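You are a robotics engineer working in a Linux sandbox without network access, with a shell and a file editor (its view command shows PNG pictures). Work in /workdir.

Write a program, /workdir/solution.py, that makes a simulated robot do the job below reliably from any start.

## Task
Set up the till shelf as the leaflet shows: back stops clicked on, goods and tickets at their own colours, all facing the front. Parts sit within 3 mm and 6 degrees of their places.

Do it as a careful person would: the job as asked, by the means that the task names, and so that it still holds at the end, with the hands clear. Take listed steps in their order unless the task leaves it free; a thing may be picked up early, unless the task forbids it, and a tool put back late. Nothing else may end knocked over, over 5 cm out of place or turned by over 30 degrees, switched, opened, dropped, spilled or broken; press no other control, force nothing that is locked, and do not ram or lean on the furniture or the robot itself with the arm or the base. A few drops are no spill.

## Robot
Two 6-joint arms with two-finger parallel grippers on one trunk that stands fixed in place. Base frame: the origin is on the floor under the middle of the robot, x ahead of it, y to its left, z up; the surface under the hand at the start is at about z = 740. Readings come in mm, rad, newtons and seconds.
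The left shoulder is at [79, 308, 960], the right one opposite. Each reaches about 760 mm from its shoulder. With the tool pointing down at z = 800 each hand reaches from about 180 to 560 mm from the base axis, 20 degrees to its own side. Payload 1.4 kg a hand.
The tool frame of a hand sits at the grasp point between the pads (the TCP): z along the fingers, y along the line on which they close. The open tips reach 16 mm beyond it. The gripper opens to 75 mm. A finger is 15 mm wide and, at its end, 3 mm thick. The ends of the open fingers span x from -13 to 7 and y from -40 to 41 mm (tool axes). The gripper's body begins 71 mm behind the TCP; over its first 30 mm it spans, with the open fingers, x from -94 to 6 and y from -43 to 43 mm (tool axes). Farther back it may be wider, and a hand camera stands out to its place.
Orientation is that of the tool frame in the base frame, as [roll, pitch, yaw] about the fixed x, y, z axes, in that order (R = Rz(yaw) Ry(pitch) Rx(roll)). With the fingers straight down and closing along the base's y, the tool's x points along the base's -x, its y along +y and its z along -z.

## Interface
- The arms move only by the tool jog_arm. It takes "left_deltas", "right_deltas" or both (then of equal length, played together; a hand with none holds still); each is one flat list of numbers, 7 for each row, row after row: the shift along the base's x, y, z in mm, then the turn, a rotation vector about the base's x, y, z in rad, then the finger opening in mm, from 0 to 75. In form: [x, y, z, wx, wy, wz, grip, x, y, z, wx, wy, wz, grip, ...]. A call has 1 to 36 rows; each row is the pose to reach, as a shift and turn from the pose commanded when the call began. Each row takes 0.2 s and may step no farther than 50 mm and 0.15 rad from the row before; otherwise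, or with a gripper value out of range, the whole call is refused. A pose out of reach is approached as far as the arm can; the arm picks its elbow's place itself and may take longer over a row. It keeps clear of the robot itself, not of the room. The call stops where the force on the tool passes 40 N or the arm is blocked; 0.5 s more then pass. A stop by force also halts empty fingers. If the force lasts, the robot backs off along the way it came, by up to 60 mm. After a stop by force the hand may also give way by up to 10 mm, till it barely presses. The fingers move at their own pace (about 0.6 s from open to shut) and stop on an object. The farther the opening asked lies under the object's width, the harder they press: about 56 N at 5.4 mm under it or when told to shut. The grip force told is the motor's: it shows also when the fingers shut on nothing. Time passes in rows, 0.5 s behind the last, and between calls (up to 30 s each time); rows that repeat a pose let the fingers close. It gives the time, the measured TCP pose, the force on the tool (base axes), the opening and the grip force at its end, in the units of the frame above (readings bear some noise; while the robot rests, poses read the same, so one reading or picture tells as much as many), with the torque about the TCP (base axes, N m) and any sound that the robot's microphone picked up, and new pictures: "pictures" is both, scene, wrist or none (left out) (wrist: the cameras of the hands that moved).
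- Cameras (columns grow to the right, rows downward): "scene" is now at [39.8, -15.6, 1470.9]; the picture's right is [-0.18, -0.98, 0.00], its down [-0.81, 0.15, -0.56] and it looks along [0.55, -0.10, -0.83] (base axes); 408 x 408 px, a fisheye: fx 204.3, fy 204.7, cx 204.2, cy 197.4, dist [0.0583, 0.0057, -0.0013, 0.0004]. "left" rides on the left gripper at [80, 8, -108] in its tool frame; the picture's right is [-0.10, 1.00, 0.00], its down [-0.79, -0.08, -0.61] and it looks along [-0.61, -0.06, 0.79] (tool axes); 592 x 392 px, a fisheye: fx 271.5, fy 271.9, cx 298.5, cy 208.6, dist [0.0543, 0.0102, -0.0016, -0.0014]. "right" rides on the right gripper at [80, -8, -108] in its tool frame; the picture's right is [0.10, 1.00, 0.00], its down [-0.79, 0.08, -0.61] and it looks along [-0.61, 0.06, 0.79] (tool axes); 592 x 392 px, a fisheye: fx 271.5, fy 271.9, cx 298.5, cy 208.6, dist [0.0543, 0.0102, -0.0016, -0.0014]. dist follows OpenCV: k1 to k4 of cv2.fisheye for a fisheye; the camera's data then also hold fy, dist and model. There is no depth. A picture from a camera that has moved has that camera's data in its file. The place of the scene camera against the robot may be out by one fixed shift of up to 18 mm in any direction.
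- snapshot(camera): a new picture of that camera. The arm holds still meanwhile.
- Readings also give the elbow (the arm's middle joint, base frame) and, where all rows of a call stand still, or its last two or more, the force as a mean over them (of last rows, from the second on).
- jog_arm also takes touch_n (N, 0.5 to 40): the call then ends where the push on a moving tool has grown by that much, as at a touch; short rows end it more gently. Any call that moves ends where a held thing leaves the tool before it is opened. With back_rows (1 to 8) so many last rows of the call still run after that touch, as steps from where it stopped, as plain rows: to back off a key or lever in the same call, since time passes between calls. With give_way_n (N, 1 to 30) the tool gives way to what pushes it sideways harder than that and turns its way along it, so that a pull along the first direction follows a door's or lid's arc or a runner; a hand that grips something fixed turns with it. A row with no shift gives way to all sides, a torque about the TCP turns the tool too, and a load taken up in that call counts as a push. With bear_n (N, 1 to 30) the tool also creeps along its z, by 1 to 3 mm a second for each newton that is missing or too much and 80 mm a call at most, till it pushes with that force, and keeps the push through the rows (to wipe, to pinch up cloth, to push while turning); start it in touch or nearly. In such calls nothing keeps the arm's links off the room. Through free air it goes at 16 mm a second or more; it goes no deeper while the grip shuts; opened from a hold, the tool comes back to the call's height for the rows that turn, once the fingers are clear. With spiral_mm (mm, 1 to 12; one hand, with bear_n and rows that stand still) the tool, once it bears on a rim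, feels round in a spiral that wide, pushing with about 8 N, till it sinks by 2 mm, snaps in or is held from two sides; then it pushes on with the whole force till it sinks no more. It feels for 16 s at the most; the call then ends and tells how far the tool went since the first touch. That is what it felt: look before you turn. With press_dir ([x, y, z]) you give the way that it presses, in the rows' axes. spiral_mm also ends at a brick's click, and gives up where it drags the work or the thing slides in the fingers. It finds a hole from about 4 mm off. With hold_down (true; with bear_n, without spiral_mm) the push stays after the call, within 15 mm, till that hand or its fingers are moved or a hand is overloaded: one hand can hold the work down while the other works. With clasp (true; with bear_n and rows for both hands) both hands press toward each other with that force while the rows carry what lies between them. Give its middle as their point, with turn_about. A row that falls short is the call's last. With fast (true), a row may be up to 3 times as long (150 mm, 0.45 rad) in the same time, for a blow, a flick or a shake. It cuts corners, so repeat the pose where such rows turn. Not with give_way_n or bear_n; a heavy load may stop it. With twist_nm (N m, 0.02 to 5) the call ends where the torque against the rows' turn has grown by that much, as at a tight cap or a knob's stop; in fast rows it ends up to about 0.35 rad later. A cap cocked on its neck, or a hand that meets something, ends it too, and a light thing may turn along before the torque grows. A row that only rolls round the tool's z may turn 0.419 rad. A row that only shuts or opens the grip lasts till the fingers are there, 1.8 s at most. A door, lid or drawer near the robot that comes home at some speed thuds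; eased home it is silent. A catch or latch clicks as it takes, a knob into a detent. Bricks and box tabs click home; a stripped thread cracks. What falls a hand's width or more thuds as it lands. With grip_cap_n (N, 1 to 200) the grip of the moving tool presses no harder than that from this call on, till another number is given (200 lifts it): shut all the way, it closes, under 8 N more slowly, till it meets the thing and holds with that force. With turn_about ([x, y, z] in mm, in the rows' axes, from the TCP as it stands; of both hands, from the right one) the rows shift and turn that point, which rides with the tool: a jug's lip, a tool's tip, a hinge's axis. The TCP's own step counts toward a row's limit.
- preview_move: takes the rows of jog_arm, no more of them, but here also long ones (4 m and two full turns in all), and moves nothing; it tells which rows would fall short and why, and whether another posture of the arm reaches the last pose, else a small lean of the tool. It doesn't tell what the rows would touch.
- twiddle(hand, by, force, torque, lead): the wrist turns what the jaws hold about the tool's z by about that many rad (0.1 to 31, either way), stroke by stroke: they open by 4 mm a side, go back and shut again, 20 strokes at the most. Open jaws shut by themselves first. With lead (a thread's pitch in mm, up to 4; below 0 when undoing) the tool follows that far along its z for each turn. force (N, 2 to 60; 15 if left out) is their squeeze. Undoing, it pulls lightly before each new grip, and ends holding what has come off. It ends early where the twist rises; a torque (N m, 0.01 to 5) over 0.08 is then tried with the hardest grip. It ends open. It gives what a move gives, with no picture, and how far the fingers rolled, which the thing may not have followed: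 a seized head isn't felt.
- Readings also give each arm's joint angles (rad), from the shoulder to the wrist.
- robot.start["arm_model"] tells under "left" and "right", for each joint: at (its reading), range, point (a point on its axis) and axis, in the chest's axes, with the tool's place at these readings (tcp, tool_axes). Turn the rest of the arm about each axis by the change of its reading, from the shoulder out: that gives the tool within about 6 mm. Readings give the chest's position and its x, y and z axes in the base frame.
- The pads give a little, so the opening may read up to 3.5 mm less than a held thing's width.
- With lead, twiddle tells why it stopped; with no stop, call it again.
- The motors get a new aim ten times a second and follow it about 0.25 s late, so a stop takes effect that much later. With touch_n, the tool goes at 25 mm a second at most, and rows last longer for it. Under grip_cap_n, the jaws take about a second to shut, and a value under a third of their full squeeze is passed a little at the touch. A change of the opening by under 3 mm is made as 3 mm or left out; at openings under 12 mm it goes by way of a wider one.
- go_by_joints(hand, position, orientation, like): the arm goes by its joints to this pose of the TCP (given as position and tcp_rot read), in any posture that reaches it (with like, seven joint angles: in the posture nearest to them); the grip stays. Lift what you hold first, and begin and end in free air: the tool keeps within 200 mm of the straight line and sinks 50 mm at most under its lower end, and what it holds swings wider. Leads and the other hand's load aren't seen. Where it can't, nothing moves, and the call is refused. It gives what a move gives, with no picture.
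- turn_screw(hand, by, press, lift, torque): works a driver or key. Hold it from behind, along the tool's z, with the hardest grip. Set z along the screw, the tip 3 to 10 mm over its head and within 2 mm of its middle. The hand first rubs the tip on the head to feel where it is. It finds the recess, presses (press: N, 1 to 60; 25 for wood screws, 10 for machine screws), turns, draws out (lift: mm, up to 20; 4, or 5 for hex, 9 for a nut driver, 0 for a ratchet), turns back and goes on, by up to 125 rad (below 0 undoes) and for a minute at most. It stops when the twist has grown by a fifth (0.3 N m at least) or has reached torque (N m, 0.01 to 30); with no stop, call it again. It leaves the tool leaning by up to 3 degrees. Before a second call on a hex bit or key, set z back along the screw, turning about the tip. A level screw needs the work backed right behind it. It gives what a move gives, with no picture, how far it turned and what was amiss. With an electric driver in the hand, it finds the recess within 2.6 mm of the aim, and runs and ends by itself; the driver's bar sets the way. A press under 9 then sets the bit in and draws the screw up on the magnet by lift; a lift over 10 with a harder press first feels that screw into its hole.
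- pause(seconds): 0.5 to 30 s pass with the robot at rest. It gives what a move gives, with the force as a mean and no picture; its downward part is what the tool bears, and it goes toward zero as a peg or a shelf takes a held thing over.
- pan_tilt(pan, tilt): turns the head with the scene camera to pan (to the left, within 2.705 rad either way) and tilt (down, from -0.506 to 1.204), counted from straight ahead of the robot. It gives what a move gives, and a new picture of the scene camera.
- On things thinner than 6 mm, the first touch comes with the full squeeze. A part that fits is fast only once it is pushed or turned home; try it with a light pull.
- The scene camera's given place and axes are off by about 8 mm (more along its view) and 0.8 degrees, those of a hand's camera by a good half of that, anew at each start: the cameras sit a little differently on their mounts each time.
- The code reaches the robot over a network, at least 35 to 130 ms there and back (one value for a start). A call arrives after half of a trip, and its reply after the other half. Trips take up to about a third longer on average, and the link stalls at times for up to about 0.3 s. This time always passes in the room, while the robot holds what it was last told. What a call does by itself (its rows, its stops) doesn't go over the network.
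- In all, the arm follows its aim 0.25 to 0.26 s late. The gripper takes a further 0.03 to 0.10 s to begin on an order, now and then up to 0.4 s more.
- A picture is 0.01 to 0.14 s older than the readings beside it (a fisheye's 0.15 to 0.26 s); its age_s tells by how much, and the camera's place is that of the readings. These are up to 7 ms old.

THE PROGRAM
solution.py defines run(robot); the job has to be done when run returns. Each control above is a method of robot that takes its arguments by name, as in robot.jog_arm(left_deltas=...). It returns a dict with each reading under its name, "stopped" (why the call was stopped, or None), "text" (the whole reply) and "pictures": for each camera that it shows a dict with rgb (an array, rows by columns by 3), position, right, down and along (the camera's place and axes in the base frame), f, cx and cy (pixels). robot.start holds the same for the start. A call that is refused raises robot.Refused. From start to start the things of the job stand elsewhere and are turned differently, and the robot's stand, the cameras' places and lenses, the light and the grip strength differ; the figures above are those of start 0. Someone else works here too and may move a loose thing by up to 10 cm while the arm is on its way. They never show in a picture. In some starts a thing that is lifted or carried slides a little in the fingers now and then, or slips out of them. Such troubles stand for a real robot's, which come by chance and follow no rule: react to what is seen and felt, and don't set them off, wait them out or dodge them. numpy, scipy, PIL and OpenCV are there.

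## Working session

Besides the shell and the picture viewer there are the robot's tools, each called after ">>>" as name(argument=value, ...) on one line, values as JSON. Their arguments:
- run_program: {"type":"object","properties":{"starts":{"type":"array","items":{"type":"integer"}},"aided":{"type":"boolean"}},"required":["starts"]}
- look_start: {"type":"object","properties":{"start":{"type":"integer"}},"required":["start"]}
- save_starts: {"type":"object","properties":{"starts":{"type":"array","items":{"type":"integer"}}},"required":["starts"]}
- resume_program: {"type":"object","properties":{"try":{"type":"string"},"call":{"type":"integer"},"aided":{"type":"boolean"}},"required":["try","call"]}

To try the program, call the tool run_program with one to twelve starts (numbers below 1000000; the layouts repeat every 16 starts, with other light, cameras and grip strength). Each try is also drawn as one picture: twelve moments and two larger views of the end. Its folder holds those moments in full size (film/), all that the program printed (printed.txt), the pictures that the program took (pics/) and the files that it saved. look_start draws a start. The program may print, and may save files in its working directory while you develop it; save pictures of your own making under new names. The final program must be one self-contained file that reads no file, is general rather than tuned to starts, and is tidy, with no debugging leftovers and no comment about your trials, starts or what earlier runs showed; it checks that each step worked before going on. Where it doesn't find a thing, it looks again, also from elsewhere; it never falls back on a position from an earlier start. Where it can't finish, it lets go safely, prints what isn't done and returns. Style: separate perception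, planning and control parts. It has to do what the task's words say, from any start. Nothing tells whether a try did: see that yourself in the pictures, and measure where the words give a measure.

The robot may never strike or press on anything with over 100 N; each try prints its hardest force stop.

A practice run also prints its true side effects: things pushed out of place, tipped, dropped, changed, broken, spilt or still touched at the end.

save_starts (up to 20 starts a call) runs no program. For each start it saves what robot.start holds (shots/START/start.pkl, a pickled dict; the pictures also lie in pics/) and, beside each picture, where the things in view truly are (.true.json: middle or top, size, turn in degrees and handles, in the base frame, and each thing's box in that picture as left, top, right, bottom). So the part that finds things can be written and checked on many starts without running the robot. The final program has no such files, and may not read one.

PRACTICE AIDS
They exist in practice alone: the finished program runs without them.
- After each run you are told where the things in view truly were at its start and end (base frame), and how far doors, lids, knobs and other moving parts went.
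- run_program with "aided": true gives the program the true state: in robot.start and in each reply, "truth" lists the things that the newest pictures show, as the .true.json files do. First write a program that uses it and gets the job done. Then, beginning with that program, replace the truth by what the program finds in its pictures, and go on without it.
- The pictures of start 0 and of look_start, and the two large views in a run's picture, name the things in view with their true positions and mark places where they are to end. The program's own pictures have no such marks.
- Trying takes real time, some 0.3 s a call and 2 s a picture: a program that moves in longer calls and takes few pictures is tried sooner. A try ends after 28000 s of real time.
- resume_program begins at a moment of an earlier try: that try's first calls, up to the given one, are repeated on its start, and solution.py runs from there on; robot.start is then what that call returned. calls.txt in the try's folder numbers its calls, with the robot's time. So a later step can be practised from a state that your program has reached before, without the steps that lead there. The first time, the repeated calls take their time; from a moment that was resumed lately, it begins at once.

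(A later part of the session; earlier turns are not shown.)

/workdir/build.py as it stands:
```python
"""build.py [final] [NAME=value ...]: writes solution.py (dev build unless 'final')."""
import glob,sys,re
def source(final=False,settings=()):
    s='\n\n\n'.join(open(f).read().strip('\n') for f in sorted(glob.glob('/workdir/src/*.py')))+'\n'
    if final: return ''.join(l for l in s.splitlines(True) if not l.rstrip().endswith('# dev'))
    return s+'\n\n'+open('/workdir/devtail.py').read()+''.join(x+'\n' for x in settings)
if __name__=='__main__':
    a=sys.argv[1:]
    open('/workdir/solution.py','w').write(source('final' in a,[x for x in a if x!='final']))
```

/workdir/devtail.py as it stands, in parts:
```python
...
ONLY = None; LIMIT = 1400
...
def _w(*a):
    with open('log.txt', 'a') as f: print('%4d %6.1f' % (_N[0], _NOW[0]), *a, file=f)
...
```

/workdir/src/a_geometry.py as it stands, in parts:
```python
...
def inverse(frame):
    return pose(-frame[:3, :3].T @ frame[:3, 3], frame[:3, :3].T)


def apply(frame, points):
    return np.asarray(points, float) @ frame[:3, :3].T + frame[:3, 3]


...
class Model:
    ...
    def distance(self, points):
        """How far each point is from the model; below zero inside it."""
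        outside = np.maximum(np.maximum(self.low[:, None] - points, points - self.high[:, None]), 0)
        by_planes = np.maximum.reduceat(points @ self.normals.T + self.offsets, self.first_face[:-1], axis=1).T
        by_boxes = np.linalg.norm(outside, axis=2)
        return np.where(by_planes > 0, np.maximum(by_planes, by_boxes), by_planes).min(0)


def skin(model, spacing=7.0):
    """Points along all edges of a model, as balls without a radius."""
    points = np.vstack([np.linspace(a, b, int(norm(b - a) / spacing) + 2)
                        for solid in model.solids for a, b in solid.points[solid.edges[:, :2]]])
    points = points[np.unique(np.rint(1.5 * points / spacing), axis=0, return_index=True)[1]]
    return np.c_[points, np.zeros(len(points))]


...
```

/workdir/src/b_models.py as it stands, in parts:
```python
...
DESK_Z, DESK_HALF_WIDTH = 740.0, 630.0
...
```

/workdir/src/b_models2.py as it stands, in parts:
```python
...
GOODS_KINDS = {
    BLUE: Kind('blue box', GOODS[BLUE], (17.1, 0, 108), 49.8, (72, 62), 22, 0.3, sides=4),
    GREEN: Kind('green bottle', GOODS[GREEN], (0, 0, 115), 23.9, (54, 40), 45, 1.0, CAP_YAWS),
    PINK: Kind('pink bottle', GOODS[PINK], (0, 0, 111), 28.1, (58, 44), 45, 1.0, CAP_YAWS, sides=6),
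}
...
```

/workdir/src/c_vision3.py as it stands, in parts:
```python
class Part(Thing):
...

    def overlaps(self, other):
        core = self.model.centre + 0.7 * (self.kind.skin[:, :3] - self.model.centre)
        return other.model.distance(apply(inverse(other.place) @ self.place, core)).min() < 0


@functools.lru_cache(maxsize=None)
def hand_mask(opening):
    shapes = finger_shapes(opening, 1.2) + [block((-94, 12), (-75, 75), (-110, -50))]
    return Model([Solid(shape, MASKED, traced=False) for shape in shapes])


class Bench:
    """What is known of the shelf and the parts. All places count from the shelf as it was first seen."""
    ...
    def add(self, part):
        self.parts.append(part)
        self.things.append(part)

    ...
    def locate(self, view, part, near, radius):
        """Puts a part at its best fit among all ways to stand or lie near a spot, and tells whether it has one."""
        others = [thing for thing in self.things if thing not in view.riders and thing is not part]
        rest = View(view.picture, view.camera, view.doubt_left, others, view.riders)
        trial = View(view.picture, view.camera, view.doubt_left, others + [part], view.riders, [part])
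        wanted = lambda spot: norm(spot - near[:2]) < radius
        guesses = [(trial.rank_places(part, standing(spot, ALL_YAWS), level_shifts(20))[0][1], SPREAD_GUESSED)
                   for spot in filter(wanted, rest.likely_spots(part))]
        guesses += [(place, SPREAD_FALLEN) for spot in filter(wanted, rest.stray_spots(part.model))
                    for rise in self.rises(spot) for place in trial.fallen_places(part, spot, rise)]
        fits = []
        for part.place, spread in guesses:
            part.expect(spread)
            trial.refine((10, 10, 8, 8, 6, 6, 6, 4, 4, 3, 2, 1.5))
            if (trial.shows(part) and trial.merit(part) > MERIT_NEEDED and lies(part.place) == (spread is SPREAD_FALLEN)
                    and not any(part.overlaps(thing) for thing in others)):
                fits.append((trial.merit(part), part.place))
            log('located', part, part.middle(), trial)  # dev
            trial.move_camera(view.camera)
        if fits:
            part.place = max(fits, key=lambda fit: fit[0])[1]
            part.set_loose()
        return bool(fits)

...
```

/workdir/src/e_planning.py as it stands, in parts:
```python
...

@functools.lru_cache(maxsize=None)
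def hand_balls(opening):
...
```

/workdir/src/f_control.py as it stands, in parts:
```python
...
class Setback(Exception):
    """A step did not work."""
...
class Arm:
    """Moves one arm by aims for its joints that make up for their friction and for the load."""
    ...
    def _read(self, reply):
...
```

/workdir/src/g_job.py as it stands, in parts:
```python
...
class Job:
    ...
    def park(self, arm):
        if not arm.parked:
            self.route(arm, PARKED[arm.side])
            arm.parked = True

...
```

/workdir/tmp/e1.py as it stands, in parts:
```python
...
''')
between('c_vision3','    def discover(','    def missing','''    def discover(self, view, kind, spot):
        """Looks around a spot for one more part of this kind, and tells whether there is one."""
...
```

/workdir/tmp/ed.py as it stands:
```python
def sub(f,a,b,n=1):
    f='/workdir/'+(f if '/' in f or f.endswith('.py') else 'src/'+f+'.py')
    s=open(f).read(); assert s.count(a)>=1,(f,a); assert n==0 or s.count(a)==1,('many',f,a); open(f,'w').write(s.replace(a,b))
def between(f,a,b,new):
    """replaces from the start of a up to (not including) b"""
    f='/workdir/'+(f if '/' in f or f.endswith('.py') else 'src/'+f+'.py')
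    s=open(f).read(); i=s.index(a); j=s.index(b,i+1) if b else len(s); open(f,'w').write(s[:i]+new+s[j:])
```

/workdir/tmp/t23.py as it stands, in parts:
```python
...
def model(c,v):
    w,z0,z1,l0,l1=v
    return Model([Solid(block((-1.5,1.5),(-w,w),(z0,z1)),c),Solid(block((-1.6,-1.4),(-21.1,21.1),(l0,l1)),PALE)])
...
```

```bash
cd /workdir; python tmp/t21.py runs/030_start0 "blue box" 24 30 38 -v
```

```text
call 24
  locate blue box -> [528.9 -10.1 788.6] top [0.53, 0.67, -0.51] back [0.81, -0.59, 0.07] support 0.42/43 col 0.90 ['shelf']
  locate blue box -> [504.0 -32.5 792.9] top [0.67, 0.7, 0.26] back [-0.23, -0.14, 0.96] support 0.52/31 col 0.83 []
  locate blue box -> [489.8 -38.9 820.6] top [-0.17, 0.96, 0.2] back [0.02, -0.2, 0.98] support 0.40/47 col 0.79 []
  locate blue box -> [494.5 -34.1 820.2] top [-0.49, -0.83, 0.25] back [0.17, 0.19, 0.97] support 0.54/24 col 0.75 []
  locate blue box -> [491.9 -39.9 806.9] top [0.71, 0.69, 0.14] back [-0.15, -0.05, 0.99] support 0.47/54 col 0.78 []
  locate blue box -> [462.9 -58.3 850.4] top [-0.45, -0.85, 0.25] back [0.2, 0.18, 0.96] support 0.44/40 col 0.73 []
  locate blue box -> [516.0 -48.5 788.7] top [0.64, 0.59, -0.49] back [-0.68, 0.73, -0.0] support 0.55/31 col 0.97 ['shelf']
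  locate blue box -> [496.5 -65.4 804.3] top [-0.63, -0.6, 0.49] back [-0.68, 0.73, 0.02] support 0.46/30 col 0.97 ['shelf']
  locate blue box -> [477.5 -69.8 828.7] top [-0.55, -0.61, 0.56] back [-0.74, 0.67, -0.0] support 0.55/34 col 0.96 []
  locate blue box -> [491.7 -60.6 811.3] top [-0.63, -0.75, 0.18] back [-0.78, 0.6, -0.2] support 0.60/42 col 0.96 []
  locate blue box -> [496.7 -58.7 801.3] top [-0.6, -0.8, 0.02] back [-0.78, 0.59, -0.19] support 0.53/40 col 0.95 []
  locate blue box -> [458.4 -80.1 860.7] top [-0.62, -0.58, 0.52] back [-0.72, 0.69, -0.09] support 0.53/42 col 0.91 []
  locate blue box -> [465.6 -74.3 849.3] top [-0.62, -0.64, 0.46] back [-0.76, 0.64, -0.12] support 0.66/41 col 0.92 []
  locate blue box -> [461.3 -63.9 861.5] top [-0.83, -0.14, 0.54] back [0.55, -0.06, 0.83] support 0.51/39 col 0.77 []
True 18.9s [465.6 -74.3 849.3] tilt 62 [([502.0, -66.0, 802.0], 90)]
call 30
  locate blue box -> [504.0 -30.5 792.9] top [0.67, 0.7, 0.24] back [-0.21, -0.13, 0.97] support 0.46/29 col 0.85 []
  locate blue box -> [502.7 -28.5 789.4] top [-0.44, -0.85, -0.29] back [-0.07, -0.29, 0.95] support 0.51/24 col 0.82 []
  locate blue box -> [492.9 -34.7 809.2] top [-0.5, -0.87, 0.01] back [0.04, -0.01, 1.0] support 0.61/23 col 0.81 []
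  locate blue box -> [492.4 -36.2 818.5] top [-0.49, -0.85, 0.17] back [0.13, 0.12, 0.98] support 0.51/24 col 0.79 []
  locate blue box -> [468.2 -54.2 840.0] top [-0.5, -0.85, 0.14] back [0.17, 0.06, 0.98] support 0.41/39 col 0.77 []
  locate blue box -> [461.8 -55.5 848.9] top [-0.53, -0.81, 0.25] back [0.17, 0.19, 0.97] support 0.41/34 col 0.75 []
  locate blue box -> [490.8 -61.4 803.8] top [-0.54, -0.55, 0.64] back [-0.75, 0.66, -0.06] support 0.61/24 col 0.98 ['shelf']
  locate blue box -> [504.6 -42.7 785.6] top [-0.56, -0.81, -0.15] back [0.82, -0.57, 0.02] support 0.68/43 col 0.93 ['shelf']
  locate blue box -> [494.3 -61.7 802.2] top [-0.83, -0.09, 0.55] back [0.06, -1.0, -0.07] support 0.46/26 col 0.98 ['shelf']
  locate blue box -> [476.3 -70.7 828.1] top [-0.56, -0.52, 0.64] back [-0.74, 0.66, -0.1] support 0.50/30 col 0.98 []
  locate blue box -> [489.2 -60.0 811.8] top [-0.65, -0.75, 0.15] back [-0.76, 0.63, -0.16] support 0.54/41 col 0.95 []
  locate blue box -> [494.7 -58.9 803.4] top [-0.61, -0.79, -0.0] back [-0.77, 0.6, -0.19] support 0.55/41 col 0.97 []
  locate blue box -> [476.2 -77.4 830.2] top [-0.7, -0.11, 0.71] back [0.22, -0.97, 0.06] support 0.44/35 col 0.95 []
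  locate blue box -> [480.2 -62.0 841.3] top [0.66, 0.58, -0.47] back [-0.7, 0.7, -0.12] support 0.56/39 col 0.92 []
  locate blue box -> [460.0 -73.1 851.9] top [-0.58, -0.66, 0.48] back [-0.78, 0.62, -0.1] support 0.53/38 col 0.90 []
  locate blue box -> [457.6 -80.7 854.0] top [-0.56, -0.46, 0.69] back [-0.71, 0.69, -0.11] support 0.46/45 col 0.93 []
  locate blue box -> [464.1 -69.6 844.6] top [-0.63, -0.65, 0.43] back [0.73, -0.68, 0.06] support 0.42/58 col 0.92 []
  locate blue box -> [460.5 -65.6 863.5] top [-0.81, -0.18, 0.56] back [0.57, -0.04, 0.82] support 0.44/37 col 0.79 []
True 17.6s [494.7 -58.9 803.4] tilt 90 [([502.0, -66.0, 802.0], 90)]
call 38
  locate blue box -> [ 434.9 -379.7  798.8] top [-0.0, -0.0, 1.0] back [-1.0, 0.09, -0.0] support 0.65/31 col 0.70 ['blue box']
  locate blue box -> [ 814.7 -239.1  798.8] top [0.0, 0.0, 1.0] back [0.14, -0.99, 0.0] support 0.42/37 col 0.44 []
  locate blue box -> [ 435.6 -379.8  798.8] top [-0.0, -0.0, 1.0] back [-0.99, 0.1, -0.0] support 0.70/37 col 0.72 ['blue box']
  locate blue box -> [526.5   4.6 777.9] top [0.62, 0.79, -0.03] back [0.79, -0.62, -0.0] support 0.97/30 col 0.97 ['shelf']
  locate blue box -> [526.8   5.4 790.1] top [0.45, 0.74, -0.5] back [0.84, -0.54, -0.05] support 0.64/39 col 0.98 ['shelf']
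  locate blue box -> [526.6   4.8 777.2] top [0.61, 0.79, 0.04] back [-0.79, 0.61, -0.0] support 0.75/28 col 0.96 ['shelf']
  locate blue box -> [525.9   4.2 784.6] top [0.56, 0.77, -0.31] back [-0.78, 0.62, 0.1] support 0.71/28 col 0.98 ['shelf']
  locate blue box -> [506.1 -29.2 801.0] top [0.59, 0.8, -0.07] back [-0.8, 0.59, 0.05] support 1.00/34 col 0.97 []
  locate blue box -> [505.1 -31.1 801.2] top [0.6, 0.8, 0.01] back [0.8, -0.6, -0.03] support 0.88/35 col 0.98 []
  locate blue box -> [505.0 -28.8 814.2] top [0.47, 0.73, -0.49] back [-0.82, 0.56, 0.06] support 0.62/29 col 0.94 []
  locate blue box -> [504.9 -28.7 814.2] top [0.47, 0.73, -0.49] back [0.82, -0.56, -0.06] support 0.62/29 col 0.94 []
  locate blue box -> [527.3 -29.8 814.9] top [0.52, 0.8, -0.31] back [0.34, 0.14, 0.93] support 0.49/37 col 0.74 []
  locate blue box -> [500.0 -75.1 846.3] top [0.48, 0.81, -0.33] back [0.28, 0.21, 0.94] support 0.42/45 col 0.75 []
True 7.6s [506.1 -29.2 801.0] tilt 94 [([502.0, -66.0, 802.0], 90)]
```

View /workdir/tmp/a.png

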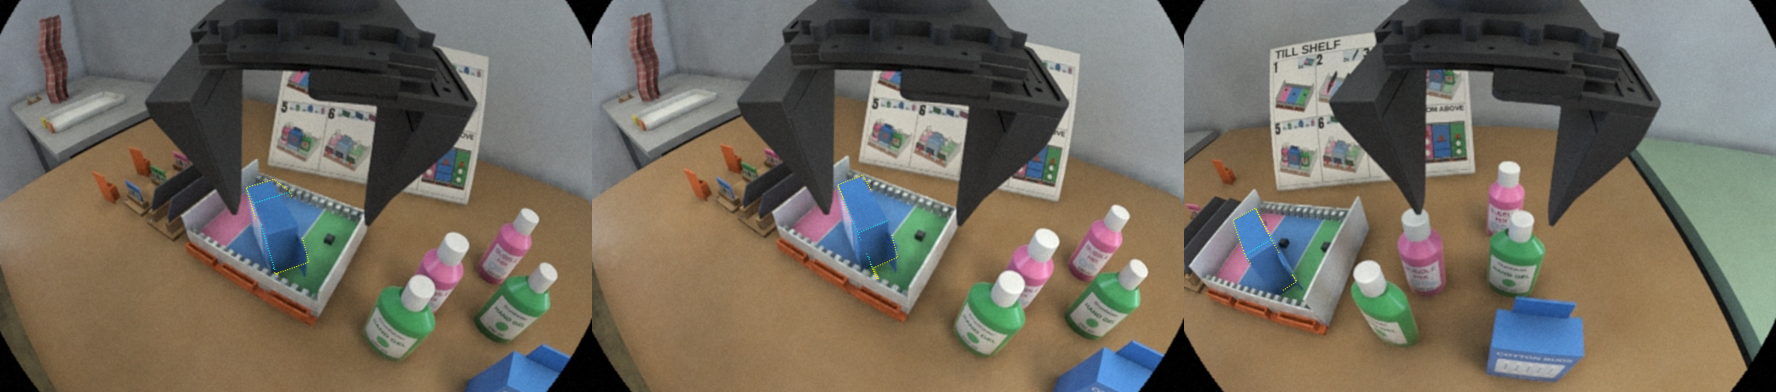

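```bash
cd /workdir; cat > tmp/e2.py <<'E'
import sys; sys.path.insert(0,'/workdir/tmp')
from ed import *
between('c_vision3','    def overlaps(','@functools','''    def overlaps(self, other):
        core = self.model.centre + 0.7 * (self.kind.skin[:, :3] - self.model.centre)
        return other.model.distance(apply(inverse(other.place) @ self.place, core)).min() < 0

    def rests_among(self, others):
        """Whether it touches the desk or one of the other things, and is inside none."""
        points = apply(self.place, self.kind.skin[:, :3])
        gaps = [other.model.distance(apply(inverse(other.place), points)).min() for other in others]
        return min(points[:, 2].min() - DESK_Z, *gaps) < 10 and not any(self.overlaps(other) for other in others)


''')
sub('c_vision3',"and not any(part.overlaps(thing) for thing in others)):","and part.rests_among(others)):")
E
python tmp/e2.py; cat > exp16.py <<'E'
LIMIT = 1300; ONLY = ['divider', 'stop', 'rear', 'front']
_truth0 = _truth
def _truth(part): return _truth0(part) if part else ''
_DROPPED = set(); _hover = Job.hover; _rows0 = Arm._rows
def _dropping(self, arm, goal):
    part = arm.load
    rng = np.random.default_rng(int(abs(self.robot.start['left_position'][0]) * 10) + len(goal.name) + ord(goal.name[-1]))
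    if part.kind in GOODS_KINDS.values() and part.kind not in _DROPPED and goal in self.goals and (goal.name.startswith('front') or rng.random() < 0.5):
        _DROPPED.add(part.kind); share = rng.uniform(0.15, 0.85); done = []
        def rows(tools):
            r, fast = _rows0(arm, tools); n = len(r) // 7; k = int(share * n)
            if not done:
                done.append(1); _w('DROPPED', part.name, 'row', k, 'of', n, np.rint(tools[k][:3, 3]))
                r = r[:7 * min(k + 3, n)]
                for i in range(k, len(r) // 7): r[7 * i + 6] = 75.0
                reply = self.robot.jog_arm(**{arm.side + '_deltas': r}, fast=fast); arm._read(reply)
                arm.command = arm.read_tool if reply['stopped'] else tools[len(r) // 7 - 1]
                arm.opening = 0; arm.parked = False
                raise Setback('dropped on purpose')
        for other in self.arms.values():
            if other is not arm: self.park(other)
        arm._rows = rows
        try: return _hover(self, arm, goal)
        finally: del arm._rows
    return _hover(self, arm, goal)
Job.hover = _dropping
E
python build.py "$(cat exp16.py)"; python -c "import solution"; time python tmp/t14.py 2>&1 | tail -20 | cut -c1-200
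```

```text
0 L40/9 L30/5 >L15/94 R20/37 L45/32 L40/20 R40/16 R20/5 R40/7 R25/7 R20/4 R35/4 L38/28 L38/22 L38/22 17s
1 R35/6 R45/11 >L15/84 R15/27 R35/21 L45/30 R55/37 R20/4 R45/8 R20/6 R20/4 R30/3 L38/28 L48/29 L38/22 19s
2 L40/9 L30/5 >L15/94 R20/37 L40/28 L40/20 R35/15 R20/5 R40/7 R40/11 R20/4 R50/14 L38/28 L38/22 L38/22 13s
3 L40/9 L30/5 >L15/94 R20/37 L40/28 L40/20 R35/20 R20/5 R45/10 R25/7 R20/4 R35/4 L38/28 L38/22 L38/22 16s
4 R35/6 L35/12 >L15/84 R15/27 R25/18 L45/30 R45/19 R20/4 R35/5 R20/6 R20/4 R30/3 L38/28 L48/29 L38/22 20s
5 L20/3 L20/3 L20/16 L35/18 >L50/94 L20/16 L25/7 L20/4 L20/1 L45/13 L20/4 L55/23 L38/24 L38/24 L38/24 17s
6 L20/3 L20/3 L20/16 L40/20 >L60/101 L20/16 L20/6 L25/5 L20/1 L40/10 L20/4 L55/26 L38/24 L38/24 L38/24 16s
7 L40/9 L30/5 >L15/94 R20/37 L40/28 L40/20 R35/15 R20/5 R40/7 R25/7 R20/4 R35/4 L38/28 L38/22 L38/22 17s
8 L40/9 L30/5 R35/25 L45/30 L40/22 R30/15 R20/5 R40/7 R40/11 R20/4 R35/4 L38/28 L38/22 L38/22 32s
9 L40/9 L30/5 >L15/94 R20/37 L40/28 >L50/89 L40/20 R55/30 R20/5 R55/25 R25/7 R20/4 R35/4 L38/28 L38/22 L38/22 23s
10 L20/3 L20/3 L20/16 L20/16 >L65/113 L20/16 L20/6 L20/4 L20/1 L35/9 L30/6 L45/13 L38/24 L38/24 L38/24 18s
11 L40/9 L30/5 >L15/94 R20/37 L40/28 L40/20 R35/15 R20/5 R40/7 R40/11 R20/4 R40/5 L38/28 L38/22 L38/22 37s
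12 L40/9 L30/5 >L15/94 R20/37 L40/28 >L50/92 L40/20 R35/15 R20/5 R40/7 R45/13 R20/4 R40/5 L38/28 L38/22 L38/22 43s
13 L40/9 L30/5 >L15/94 R20/37 L40/28 L40/20 R35/15 R20/5 R40/7 R45/13 R20/4 R35/4 L38/28 L38/22 L38/22 36s
14 R35/6 R45/11 >L15/84 R15/27 >L15/96 R20/39 L45/30 R55/42 R20/4 R50/12 R20/6 R20/4 R30/3 L38/28 L48/29 L38/22 23s
15 L20/3 L20/3 L20/16 L20/16 L40/22 L20/6 L20/4 L20/1 L35/9 L30/7 L50/13 L38/24 L38/24 L38/24 13s
real	6m1.911s
user	5m57.681s
sys	0m0.256s
```

>>> run_program(starts=[2,4,6,7,10,15], aided=true)

```text
start 2: the program ran to its end; ended at 385 s after 186 calls; force stops 0; side effects: none; picture: runs/031_start2/film.png
truly, at the start (base frame, mm): shelf divider middle [540.0, 153.0, 775.0], turned -90.0 degrees; shelf divider middle [540.0, 107.0, 775.0], turned -90.0 degrees; bubble mix bottle middle [561.0, -270.0, 801.0], turned -88.0 degrees; bubble mix bottle middle [697.0, -371.0, 801.0], turned -65.0 degrees; pink price ticket middle [585.0, 225.0, 769.0], turned -90.0 degrees; cotton bud box middle [657.0, -275.0, 799.0], turned -97.0 degrees; cotton bud box middle [440.0, -351.0, 799.0], turned -53.0 degrees; blue price ticket middle [465.0, 225.0, 769.0], turned -90.0 degrees; hand gel bottle middle [442.0, -249.0, 803.0], turned -75.0 degrees; hand gel bottle middle [553.0, -380.0, 803.0], turned -78.0 degrees; green price ticket middle [525.0, 225.0, 769.0], turned -90.0 degrees; back stop middle [416.0, 265.0, 774.0], turned -116.0 degrees; back stop middle [470.0, 326.0, 774.0], turned -69.0 degrees; back stop middle [527.0, 330.0, 774.0], turned -91.0 degrees
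truly, at the end (base frame, mm): shelf divider middle [540.0, -1.0, 791.0], turned -90.0 degrees; shelf divider middle [540.0, -85.0, 791.0], turned -90.0 degrees; bubble mix bottle middle [561.0, -270.0, 801.0], turned -88.0 degrees; bubble mix bottle middle [697.0, -371.0, 801.0], turned -65.0 degrees; pink price ticket middle [585.0, 225.0, 769.0], turned -90.0 degrees; cotton bud box middle [657.0, -275.0, 799.0], turned -97.0 degrees; cotton bud box middle [440.0, -351.0, 799.0], turned -53.0 degrees; blue price ticket middle [465.0, 225.0, 769.0], turned -90.0 degrees; hand gel bottle middle [442.0, -249.0, 803.0], turned -75.0 degrees; hand gel bottle middle [553.0, -380.0, 803.0], turned -78.0 degrees; green price ticket middle [525.0, 225.0, 769.0], turned -90.0 degrees; back stop middle [420.0, 219.0, 754.0], turned 169.0 degrees; back stop middle [556.0, -120.0, 798.0], turned -89.0 degrees; back stop middle [552.0, -43.0, 798.0], turned -89.0 degrees
back stop of the pink lane: the back stop cannot be taken and brought there
back stop of the pink lane: the back stop cannot be taken and brought there
back stop of the pink lane: the back stop cannot be taken and brought there
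back stop of the pink lane: the back stop cannot be taken and brought there
back stop of the pink lane: the back stop cannot be taken and brought there
back stop of the pink lane: the back stop cannot be taken and brought there
back stop of the pink lane: the back stop cannot be taken and brought there
back stop of the pink lane: the back stop cannot be taken and brought there
back stop of the pink lane: the back stop cannot be taken and brought there
Not done: back stop of the pink lane, rear blue box, rear green bottle, rear pink bottle, front blue box, front green bottle, front pink bottle
wall 678 s, sim 385 s, calls 186

start 4: the program ran to its end; ended at 960 s after 545 calls; force stops 0; side effects: ts goods00 is still touched; picture: runs/031_start4/film.png
truly, at the start (base frame, mm): shelf divider middle [540.0, 103.0, 775.0], turned -90.0 degrees; shelf divider middle [540.0, 57.0, 775.0], turned -90.0 degrees; bubble mix bottle middle [541.0, -256.0, 801.0], turned -105.0 degrees; bubble mix bottle middle [613.0, -427.0, 801.0], turned -89.0 degrees; pink price ticket middle [585.0, 175.0, 769.0], turned -90.0 degrees; cotton bud box middle [668.0, -320.0, 799.0], turned -97.0 degrees; cotton bud box middle [407.0, -390.0, 799.0], turned -114.0 degrees; blue price ticket middle [465.0, 175.0, 769.0], turned -90.0 degrees; hand gel bottle middle [424.0, -277.0, 803.0], turned -63.0 degrees; hand gel bottle middle [541.0, -445.0, 803.0], turned -102.0 degrees; green price ticket middle [525.0, 175.0, 769.0], turned -90.0 degrees; back stop middle [378.0, 145.0, 774.0], turned -82.0 degrees; back stop middle [526.0, 270.0, 774.0], turned -118.0 degrees; back stop middle [652.0, 191.0, 774.0], turned -111.0 degrees
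truly, at the end (base frame, mm): bubble mix bottle middle [542.0, -22.0, 825.0], turned -90.0 degrees; pink price ticket middle [585.0, 175.0, 769.0], turned -90.0 degrees; cotton bud box middle [523.0, -93.0, 823.0], turned -90.0 degrees; cotton bud box middle [486.0, -92.0, 823.0], turned -90.0 degrees; blue price ticket middle [465.0, 175.0, 769.0], turned -90.0 degrees; hand gel bottle middle [485.0, -171.0, 827.0], turned -91.0 degrees; hand gel bottle middle [525.0, -169.0, 827.0], turned -91.0 degrees; green price ticket middle [525.0, 175.0, 769.0], turned -90.0 degrees
rear blue box: the right arm was stopped: stopped in row 5 (right hand): the held thing left the tool; the commanded pose is now the measured one
rear blue box: the right arm was stopped: stopped in row 5 (right hand): the held thing left the tool; the commanded pose is now the measured one
rear green bottle: the right arm was stopped: stopped in row 5 (right hand): the held thing left the tool; the commanded pose is now the measured one
front blue box: dropped on purpose
front green bottle: dropped on purpose
front pink bottle: dropped on purpose
front pink bottle: the pink bottle is not to be found
front pink bottle: the pink bottle is not to be found
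front pink bottle: the pink bottle is not to be found
front pink bottle: the pink bottle is not to be found
front pink bottle: the pink bottle is not to be found
front pink bottle: the pink bottle is not to be found
front pink bottle: the pink bottle is not to be found
Not done: front pink bottle
wall 1729 s, sim 960 s, calls 545

start 6: the program ran to its end; ended at 1305 s after 729 calls; force stops 0; side effects: ts goods11 was dropped, not set down; ts goods20 was dropped, not set down; ts goods00 was dropped, not set down; picture: runs/031_start6/film.png
truly, at the start (base frame, mm): shelf divider middle [490.0, 503.0, 775.0], turned -90.0 degrees; shelf divider middle [490.0, 457.0, 775.0], turned -90.0 degrees; bubble mix bottle middle [490.0, 137.0, 801.0], turned -86.0 degrees; bubble mix bottle middle [680.0, 10.0, 801.0], turned -80.0 degrees; pink price ticket middle [535.0, 575.0, 769.0], turned -90.0 degrees; cotton bud box middle [593.0, 100.0, 799.0], turned -80.0 degrees; cotton bud box middle [296.0, 85.0, 799.0], turned -101.0 degrees; blue price ticket middle [415.0, 575.0, 769.0], turned -90.0 degrees; hand gel bottle middle [387.0, 107.0, 803.0], turned -96.0 degrees; hand gel bottle middle [524.0, 35.0, 803.0], turned -96.0 degrees; green price ticket middle [475.0, 575.0, 769.0], turned -90.0 degrees; back stop middle [354.0, 675.0, 774.0], turned -73.0 degrees; back stop middle [604.0, 584.0, 774.0], turned -87.0 degrees; back stop middle [567.0, 706.0, 774.0], turned -98.0 degrees; till shelf middle [484.0, 300.0, 774.0], turned -90.0 degrees
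truly, at the end (base frame, mm): shelf divider middle [491.0, 349.0, 791.0], turned -90.0 degrees; shelf divider middle [491.0, 264.0, 791.0], turned -90.0 degrees; bubble mix bottle middle [442.0, 378.0, 825.0], turned -91.0 degrees; bubble mix bottle middle [494.0, 377.0, 825.0], turned -89.0 degrees; pink price ticket middle [535.0, 575.0, 769.0], turned -90.0 degrees; cotton bud box middle [472.0, 307.0, 823.0], turned -90.0 degrees; cotton bud box middle [272.0, 138.0, 799.0], turned -99.0 degrees; blue price ticket middle [415.0, 575.0, 769.0], turned -90.0 degrees; hand gel bottle middle [474.0, 230.0, 827.0], turned -90.0 degrees; hand gel bottle middle [435.0, 230.0, 827.0], turned -90.0 degrees; green price ticket middle [475.0, 575.0, 769.0], turned -90.0 degrees
rear blue box: the fingers missed the blue box
rear blue box: the blue box has been moved
rear blue box: dropped on purpose
rear blue box: the blue box is not where it was
rear green bottle: dropped on purpose
rear pink bottle: dropped on purpose
front blue box: the blue box is not where it was
front blue box: the blue box is not to be found
front blue box: the blue box is not to be found
front blue box: the blue box is not to be found
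front blue box: the blue box is not to be found
in call
    if _NOW[0] > LIMIT or time.time() - _T0 > 7000: raise RuntimeError('dev limit')
                                                    ^^^^^^^^^^^^^^^^^^^^^^^^^^^^^^^
RuntimeError: dev limit

wall 2243 s, sim 1305 s, calls 729

start 7: the program ran to its end; ended at 759 s after 444 calls; force stops 0; side effects: none; picture: runs/031_start7/film.png
truly, at the start (base frame, mm): shelf divider middle [540.0, 153.0, 775.0], turned -90.0 degrees; shelf divider middle [540.0, 107.0, 775.0], turned -90.0 degrees; bubble mix bottle middle [535.0, -234.0, 801.0], turned -73.0 degrees; bubble mix bottle middle [663.0, -373.0, 801.0], turned -106.0 degrees; pink price ticket middle [585.0, 225.0, 769.0], turned -90.0 degrees; cotton bud box middle [602.0, -255.0, 799.0], turned -89.0 degrees; cotton bud box middle [442.0, -386.0, 799.0], turned -60.0 degrees; blue price ticket middle [465.0, 225.0, 769.0], turned -90.0 degrees; hand gel bottle middle [445.0, -230.0, 803.0], turned -88.0 degrees; hand gel bottle middle [532.0, -363.0, 803.0], turned -70.0 degrees; green price ticket middle [525.0, 225.0, 769.0], turned -90.0 degrees; back stop middle [403.0, 289.0, 774.0], turned -114.0 degrees; back stop middle [528.0, 320.0, 774.0], turned -74.0 degrees; back stop middle [619.0, 328.0, 774.0], turned -110.0 degrees; till shelf middle [534.0, -50.0, 774.0], turned -90.0 degrees
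truly, at the end (base frame, mm): shelf divider middle [540.0, -2.0, 791.0], turned -90.0 degrees; shelf divider middle [540.0, -86.0, 791.0], turned -90.0 degrees; bubble mix bottle middle [541.0, 25.0, 825.0], turned -91.0 degrees; bubble mix bottle middle [675.0, -206.0, 765.0], turned 0.0 degrees; pink price ticket middle [585.0, 225.0, 769.0], turned -90.0 degrees; cotton bud box middle [521.0, -45.0, 823.0], turned -90.0 degrees; cotton bud box middle [484.0, -43.0, 823.0], turned -90.0 degrees; blue price ticket middle [465.0, 225.0, 769.0], turned -90.0 degrees; hand gel bottle middle [485.0, -120.0, 827.0], turned -91.0 degrees; hand gel bottle middle [525.0, -120.0, 827.0], turned -91.0 degrees; green price ticket middle [525.0, 225.0, 769.0], turned -90.0 degrees; back stop middle [581.0, 27.0, 798.0], turned -89.0 degrees; back stop middle [556.0, -120.0, 798.0], turned -90.0 degrees; back stop middle [552.0, -43.0, 798.0], turned -88.0 degrees
rear blue box: dropped on purpose
rear pink bottle: dropped on purpose
front green bottle: dropped on purpose
front green bottle: the green bottle cannot be taken and brought there
front pink bottle: the pink bottle cannot be taken and brought there
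front pink bottle: the pink bottle cannot be taken and brought there
front pink bottle: the pink bottle cannot be taken and brought there
front pink bottle: the pink bottle cannot be taken and brought there
front pink bottle: the pink bottle cannot be taken and brought there
front pink bottle: the pink bottle cannot be taken and brought there
front pink bottle: the pink bottle cannot be taken and brought there
Not done: front pink bottle
wall 1390 s, sim 759 s, calls 444

start 10: the program ran to its end; ended at 1004 s after 511 calls; force stops 0; side effects: none; picture: runs/031_start10/film.png
truly, at the start (base frame, mm): shelf divider middle [490.0, 503.0, 775.0], turned -90.0 degrees; shelf divider middle [490.0, 457.0, 775.0], turned -90.0 degrees; bubble mix bottle middle [509.0, 84.0, 801.0], turned -106.0 degrees; bubble mix bottle middle [620.0, -3.0, 801.0], turned -71.0 degrees; pink price ticket middle [535.0, 575.0, 769.0], turned -90.0 degrees; cotton bud box middle [589.0, 131.0, 799.0], turned -93.0 degrees; cotton bud box middle [409.0, 113.0, 799.0], turned -68.0 degrees; blue price ticket middle [415.0, 575.0, 769.0], turned -90.0 degrees; hand gel bottle middle [324.0, 158.0, 803.0], turned -126.0 degrees; hand gel bottle middle [490.0, 0.0, 803.0], turned -73.0 degrees; green price ticket middle [475.0, 575.0, 769.0], turned -90.0 degrees; back stop middle [301.0, 661.0, 774.0], turned -122.0 degrees; back stop middle [352.0, 654.0, 774.0], turned -88.0 degrees; back stop middle [634.0, 689.0, 774.0], turned -92.0 degrees
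truly, at the end (base frame, mm): shelf divider middle [490.0, 348.0, 791.0], turned -90.0 degrees; shelf divider middle [490.0, 265.0, 791.0], turned -90.0 degrees; bubble mix bottle middle [441.0, 377.0, 825.0], turned -90.0 degrees; bubble mix bottle middle [494.0, 377.0, 825.0], turned -90.0 degrees; pink price ticket middle [535.0, 575.0, 769.0], turned -90.0 degrees; cotton bud box middle [645.0, 148.0, 796.0], turned -72.0 degrees; cotton bud box middle [471.0, 307.0, 823.0], turned -90.0 degrees; blue price ticket middle [415.0, 575.0, 769.0], turned -90.0 degrees; hand gel bottle middle [435.0, 230.0, 827.0], turned -90.0 degrees; hand gel bottle middle [475.0, 229.0, 827.0], turned -90.0 degrees
rear green bottle: dropped on purpose
rear pink bottle: dropped on purpose
front blue box: dropped on purpose
front blue box: the blue box cannot be taken and brought there
front blue box: the blue box cannot be taken and brought there
front blue box: the blue box cannot be taken and brought there
front blue box: the blue box cannot be taken and brought there
front blue box: the blue box cannot be taken and brought there
front blue box: the blue box cannot be taken and brought there
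front blue box: the blue box cannot be taken and brought there
Not done: front blue box
wall 1766 s, sim 1004 s, calls 511

start 15: the program ran to its end; ended at 728 s after 412 calls; force stops 0; side effects: none; picture: runs/031_start15/film.png
truly, at the start (base frame, mm): shelf divider middle [490.0, 503.0, 775.0], turned -90.0 degrees; shelf divider middle [490.0, 457.0, 775.0], turned -90.0 degrees; bubble mix bottle middle [492.0, 131.0, 801.0], turned -93.0 degrees; bubble mix bottle middle [630.0, -12.0, 801.0], turned -104.0 degrees; pink price ticket middle [535.0, 575.0, 769.0], turned -90.0 degrees; cotton bud box middle [574.0, 87.0, 799.0], turned -129.0 degrees; cotton bud box middle [320.0, 84.0, 799.0], turned -99.0 degrees; blue price ticket middle [415.0, 575.0, 769.0], turned -90.0 degrees; hand gel bottle middle [403.0, 117.0, 803.0], turned -113.0 degrees; hand gel bottle middle [513.0, -35.0, 803.0], turned -120.0 degrees; green price ticket middle [475.0, 575.0, 769.0], turned -90.0 degrees; back stop middle [291.0, 552.0, 774.0], turned -91.0 degrees; back stop middle [347.0, 645.0, 774.0], turned -57.0 degrees; back stop middle [557.0, 642.0, 774.0], turned -98.0 degrees
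truly, at the end (base frame, mm): shelf divider middle [490.0, 349.0, 791.0], turned -90.0 degrees; shelf divider middle [490.0, 265.0, 791.0], turned -90.0 degrees; bubble mix bottle middle [492.0, 377.0, 825.0], turned -91.0 degrees; bubble mix bottle middle [560.0, 671.0, 765.0], turned 147.0 degrees; pink price ticket middle [535.0, 575.0, 769.0], turned -90.0 degrees; cotton bud box middle [609.0, 56.0, 758.0], turned -138.0 degrees; cotton bud box middle [471.0, 307.0, 823.0], turned -90.0 degrees; blue price ticket middle [415.0, 575.0, 769.0], turned -90.0 degrees; hand gel bottle middle [435.0, 230.0, 827.0], turned -91.0 degrees; hand gel bottle middle [475.0, 229.0, 827.0], turned -90.0 degrees; green price ticket middle [475.0, 575.0, 769.0], turned -90.0 degrees; back stop middle [507.0, 230.0, 798.0], turned -88.0 degrees
rear blue box: dropped on purpose
rear green bottle: dropped on purpose
rear pink bottle: dropped on purpose
rear pink bottle: the pink bottle cannot be taken and brought there
front blue box: the blue box cannot be taken and brought there
front pink bottle: the pink bottle cannot be taken and brought there
front blue box: the blue box cannot be taken and brought there
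front pink bottle: the pink bottle cannot be taken and brought there
front blue box: the blue box cannot be taken and brought there
front pink bottle: the pink bottle cannot be taken and brought there
front blue box: the blue box cannot be taken and brought there
Not done: front blue box, front pink bottle
wall 1245 s, sim 728 s, calls 412
```

```bash
cd /workdir; grep -E "PLAN|SETBACK|hunt|DROP|RETRY|SOUGHT|!!" runs/031_start2/log.txt | cut -c1-170 | awk '{k=$0; sub(/^ *[0-9]+ +[0-9.]+ /,"",k); if(k!=p) print; p=k}' | tail -22
```

```text
  11   12.4 PLAN divider [519.0 120.0 748.0] yaw -0 -> right divider [519.0 -72.0] yaw -0 left tilt 35 yaw 0 cost 6.3
  13   17.6 PLAN divider [519.0 120.0 748.0] yaw -0 -> right divider [519.0 -72.0] yaw -0 left tilt 40 yaw 0 cost 7.2
  15   21.4 PLAN divider [519.0 120.0 748.0] yaw -0 -> right divider [519.0 -72.0] yaw -0 left tilt 40 yaw 0 cost 7.3
  39   49.8 PLAN divider [519.0 166.0 748.0] yaw 0 -> left divider [519.0  12.0] yaw -0 left tilt 25 yaw 0 cost 3.7
  60   77.2 PLAN back stop [448.0 339.0 740.0] yaw 21 -> desk [350.0  40.0] yaw -0 left tilt 15 yaw 0 cost 84.5
  62   82.9 PLAN back stop [449.0 340.0 740.0] yaw 21 -> desk [350.0  40.0] yaw -0 left tilt 15 yaw 0 cost 84.5
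  78  104.0 PLAN back stop [351.0  42.0 740.0] yaw -1 -> back stop of the green lane [ 535.0 -107.0] yaw -0 right tilt 15 yaw 0 cost 27.3
  81  114.4 PLAN back stop [351.0  41.0 740.0] yaw -1 -> back stop of the green lane [ 535.0 -107.0] yaw -0 right tilt 25 yaw 0 cost 16.4
  83  118.2 PLAN back stop [350.0  42.0 740.0] yaw -2 -> back stop of the green lane [ 535.0 -107.0] yaw -0 right tilt 25 yaw 0 cost 16.4
 100  143.9 !! ['heard: snap']
 103  146.9 PLAN back stop [504.0 342.0 740.0] yaw -3 -> back stop of the blue lane [532.0 -30.0] yaw -0 left tilt 40 yaw 0 cost 26.4
 106  156.2 PLAN back stop [505.0 344.0 740.0] yaw -1 -> back stop of the blue lane [532.0 -30.0] yaw -0 left tilt 40 yaw 0 cost 20.4
 122  181.3 !! ['heard: snap']
 129  192.3 hunt back stop [390.4 231.6]
 137  216.2 SETBACK the back stop cannot be taken and brought there
```

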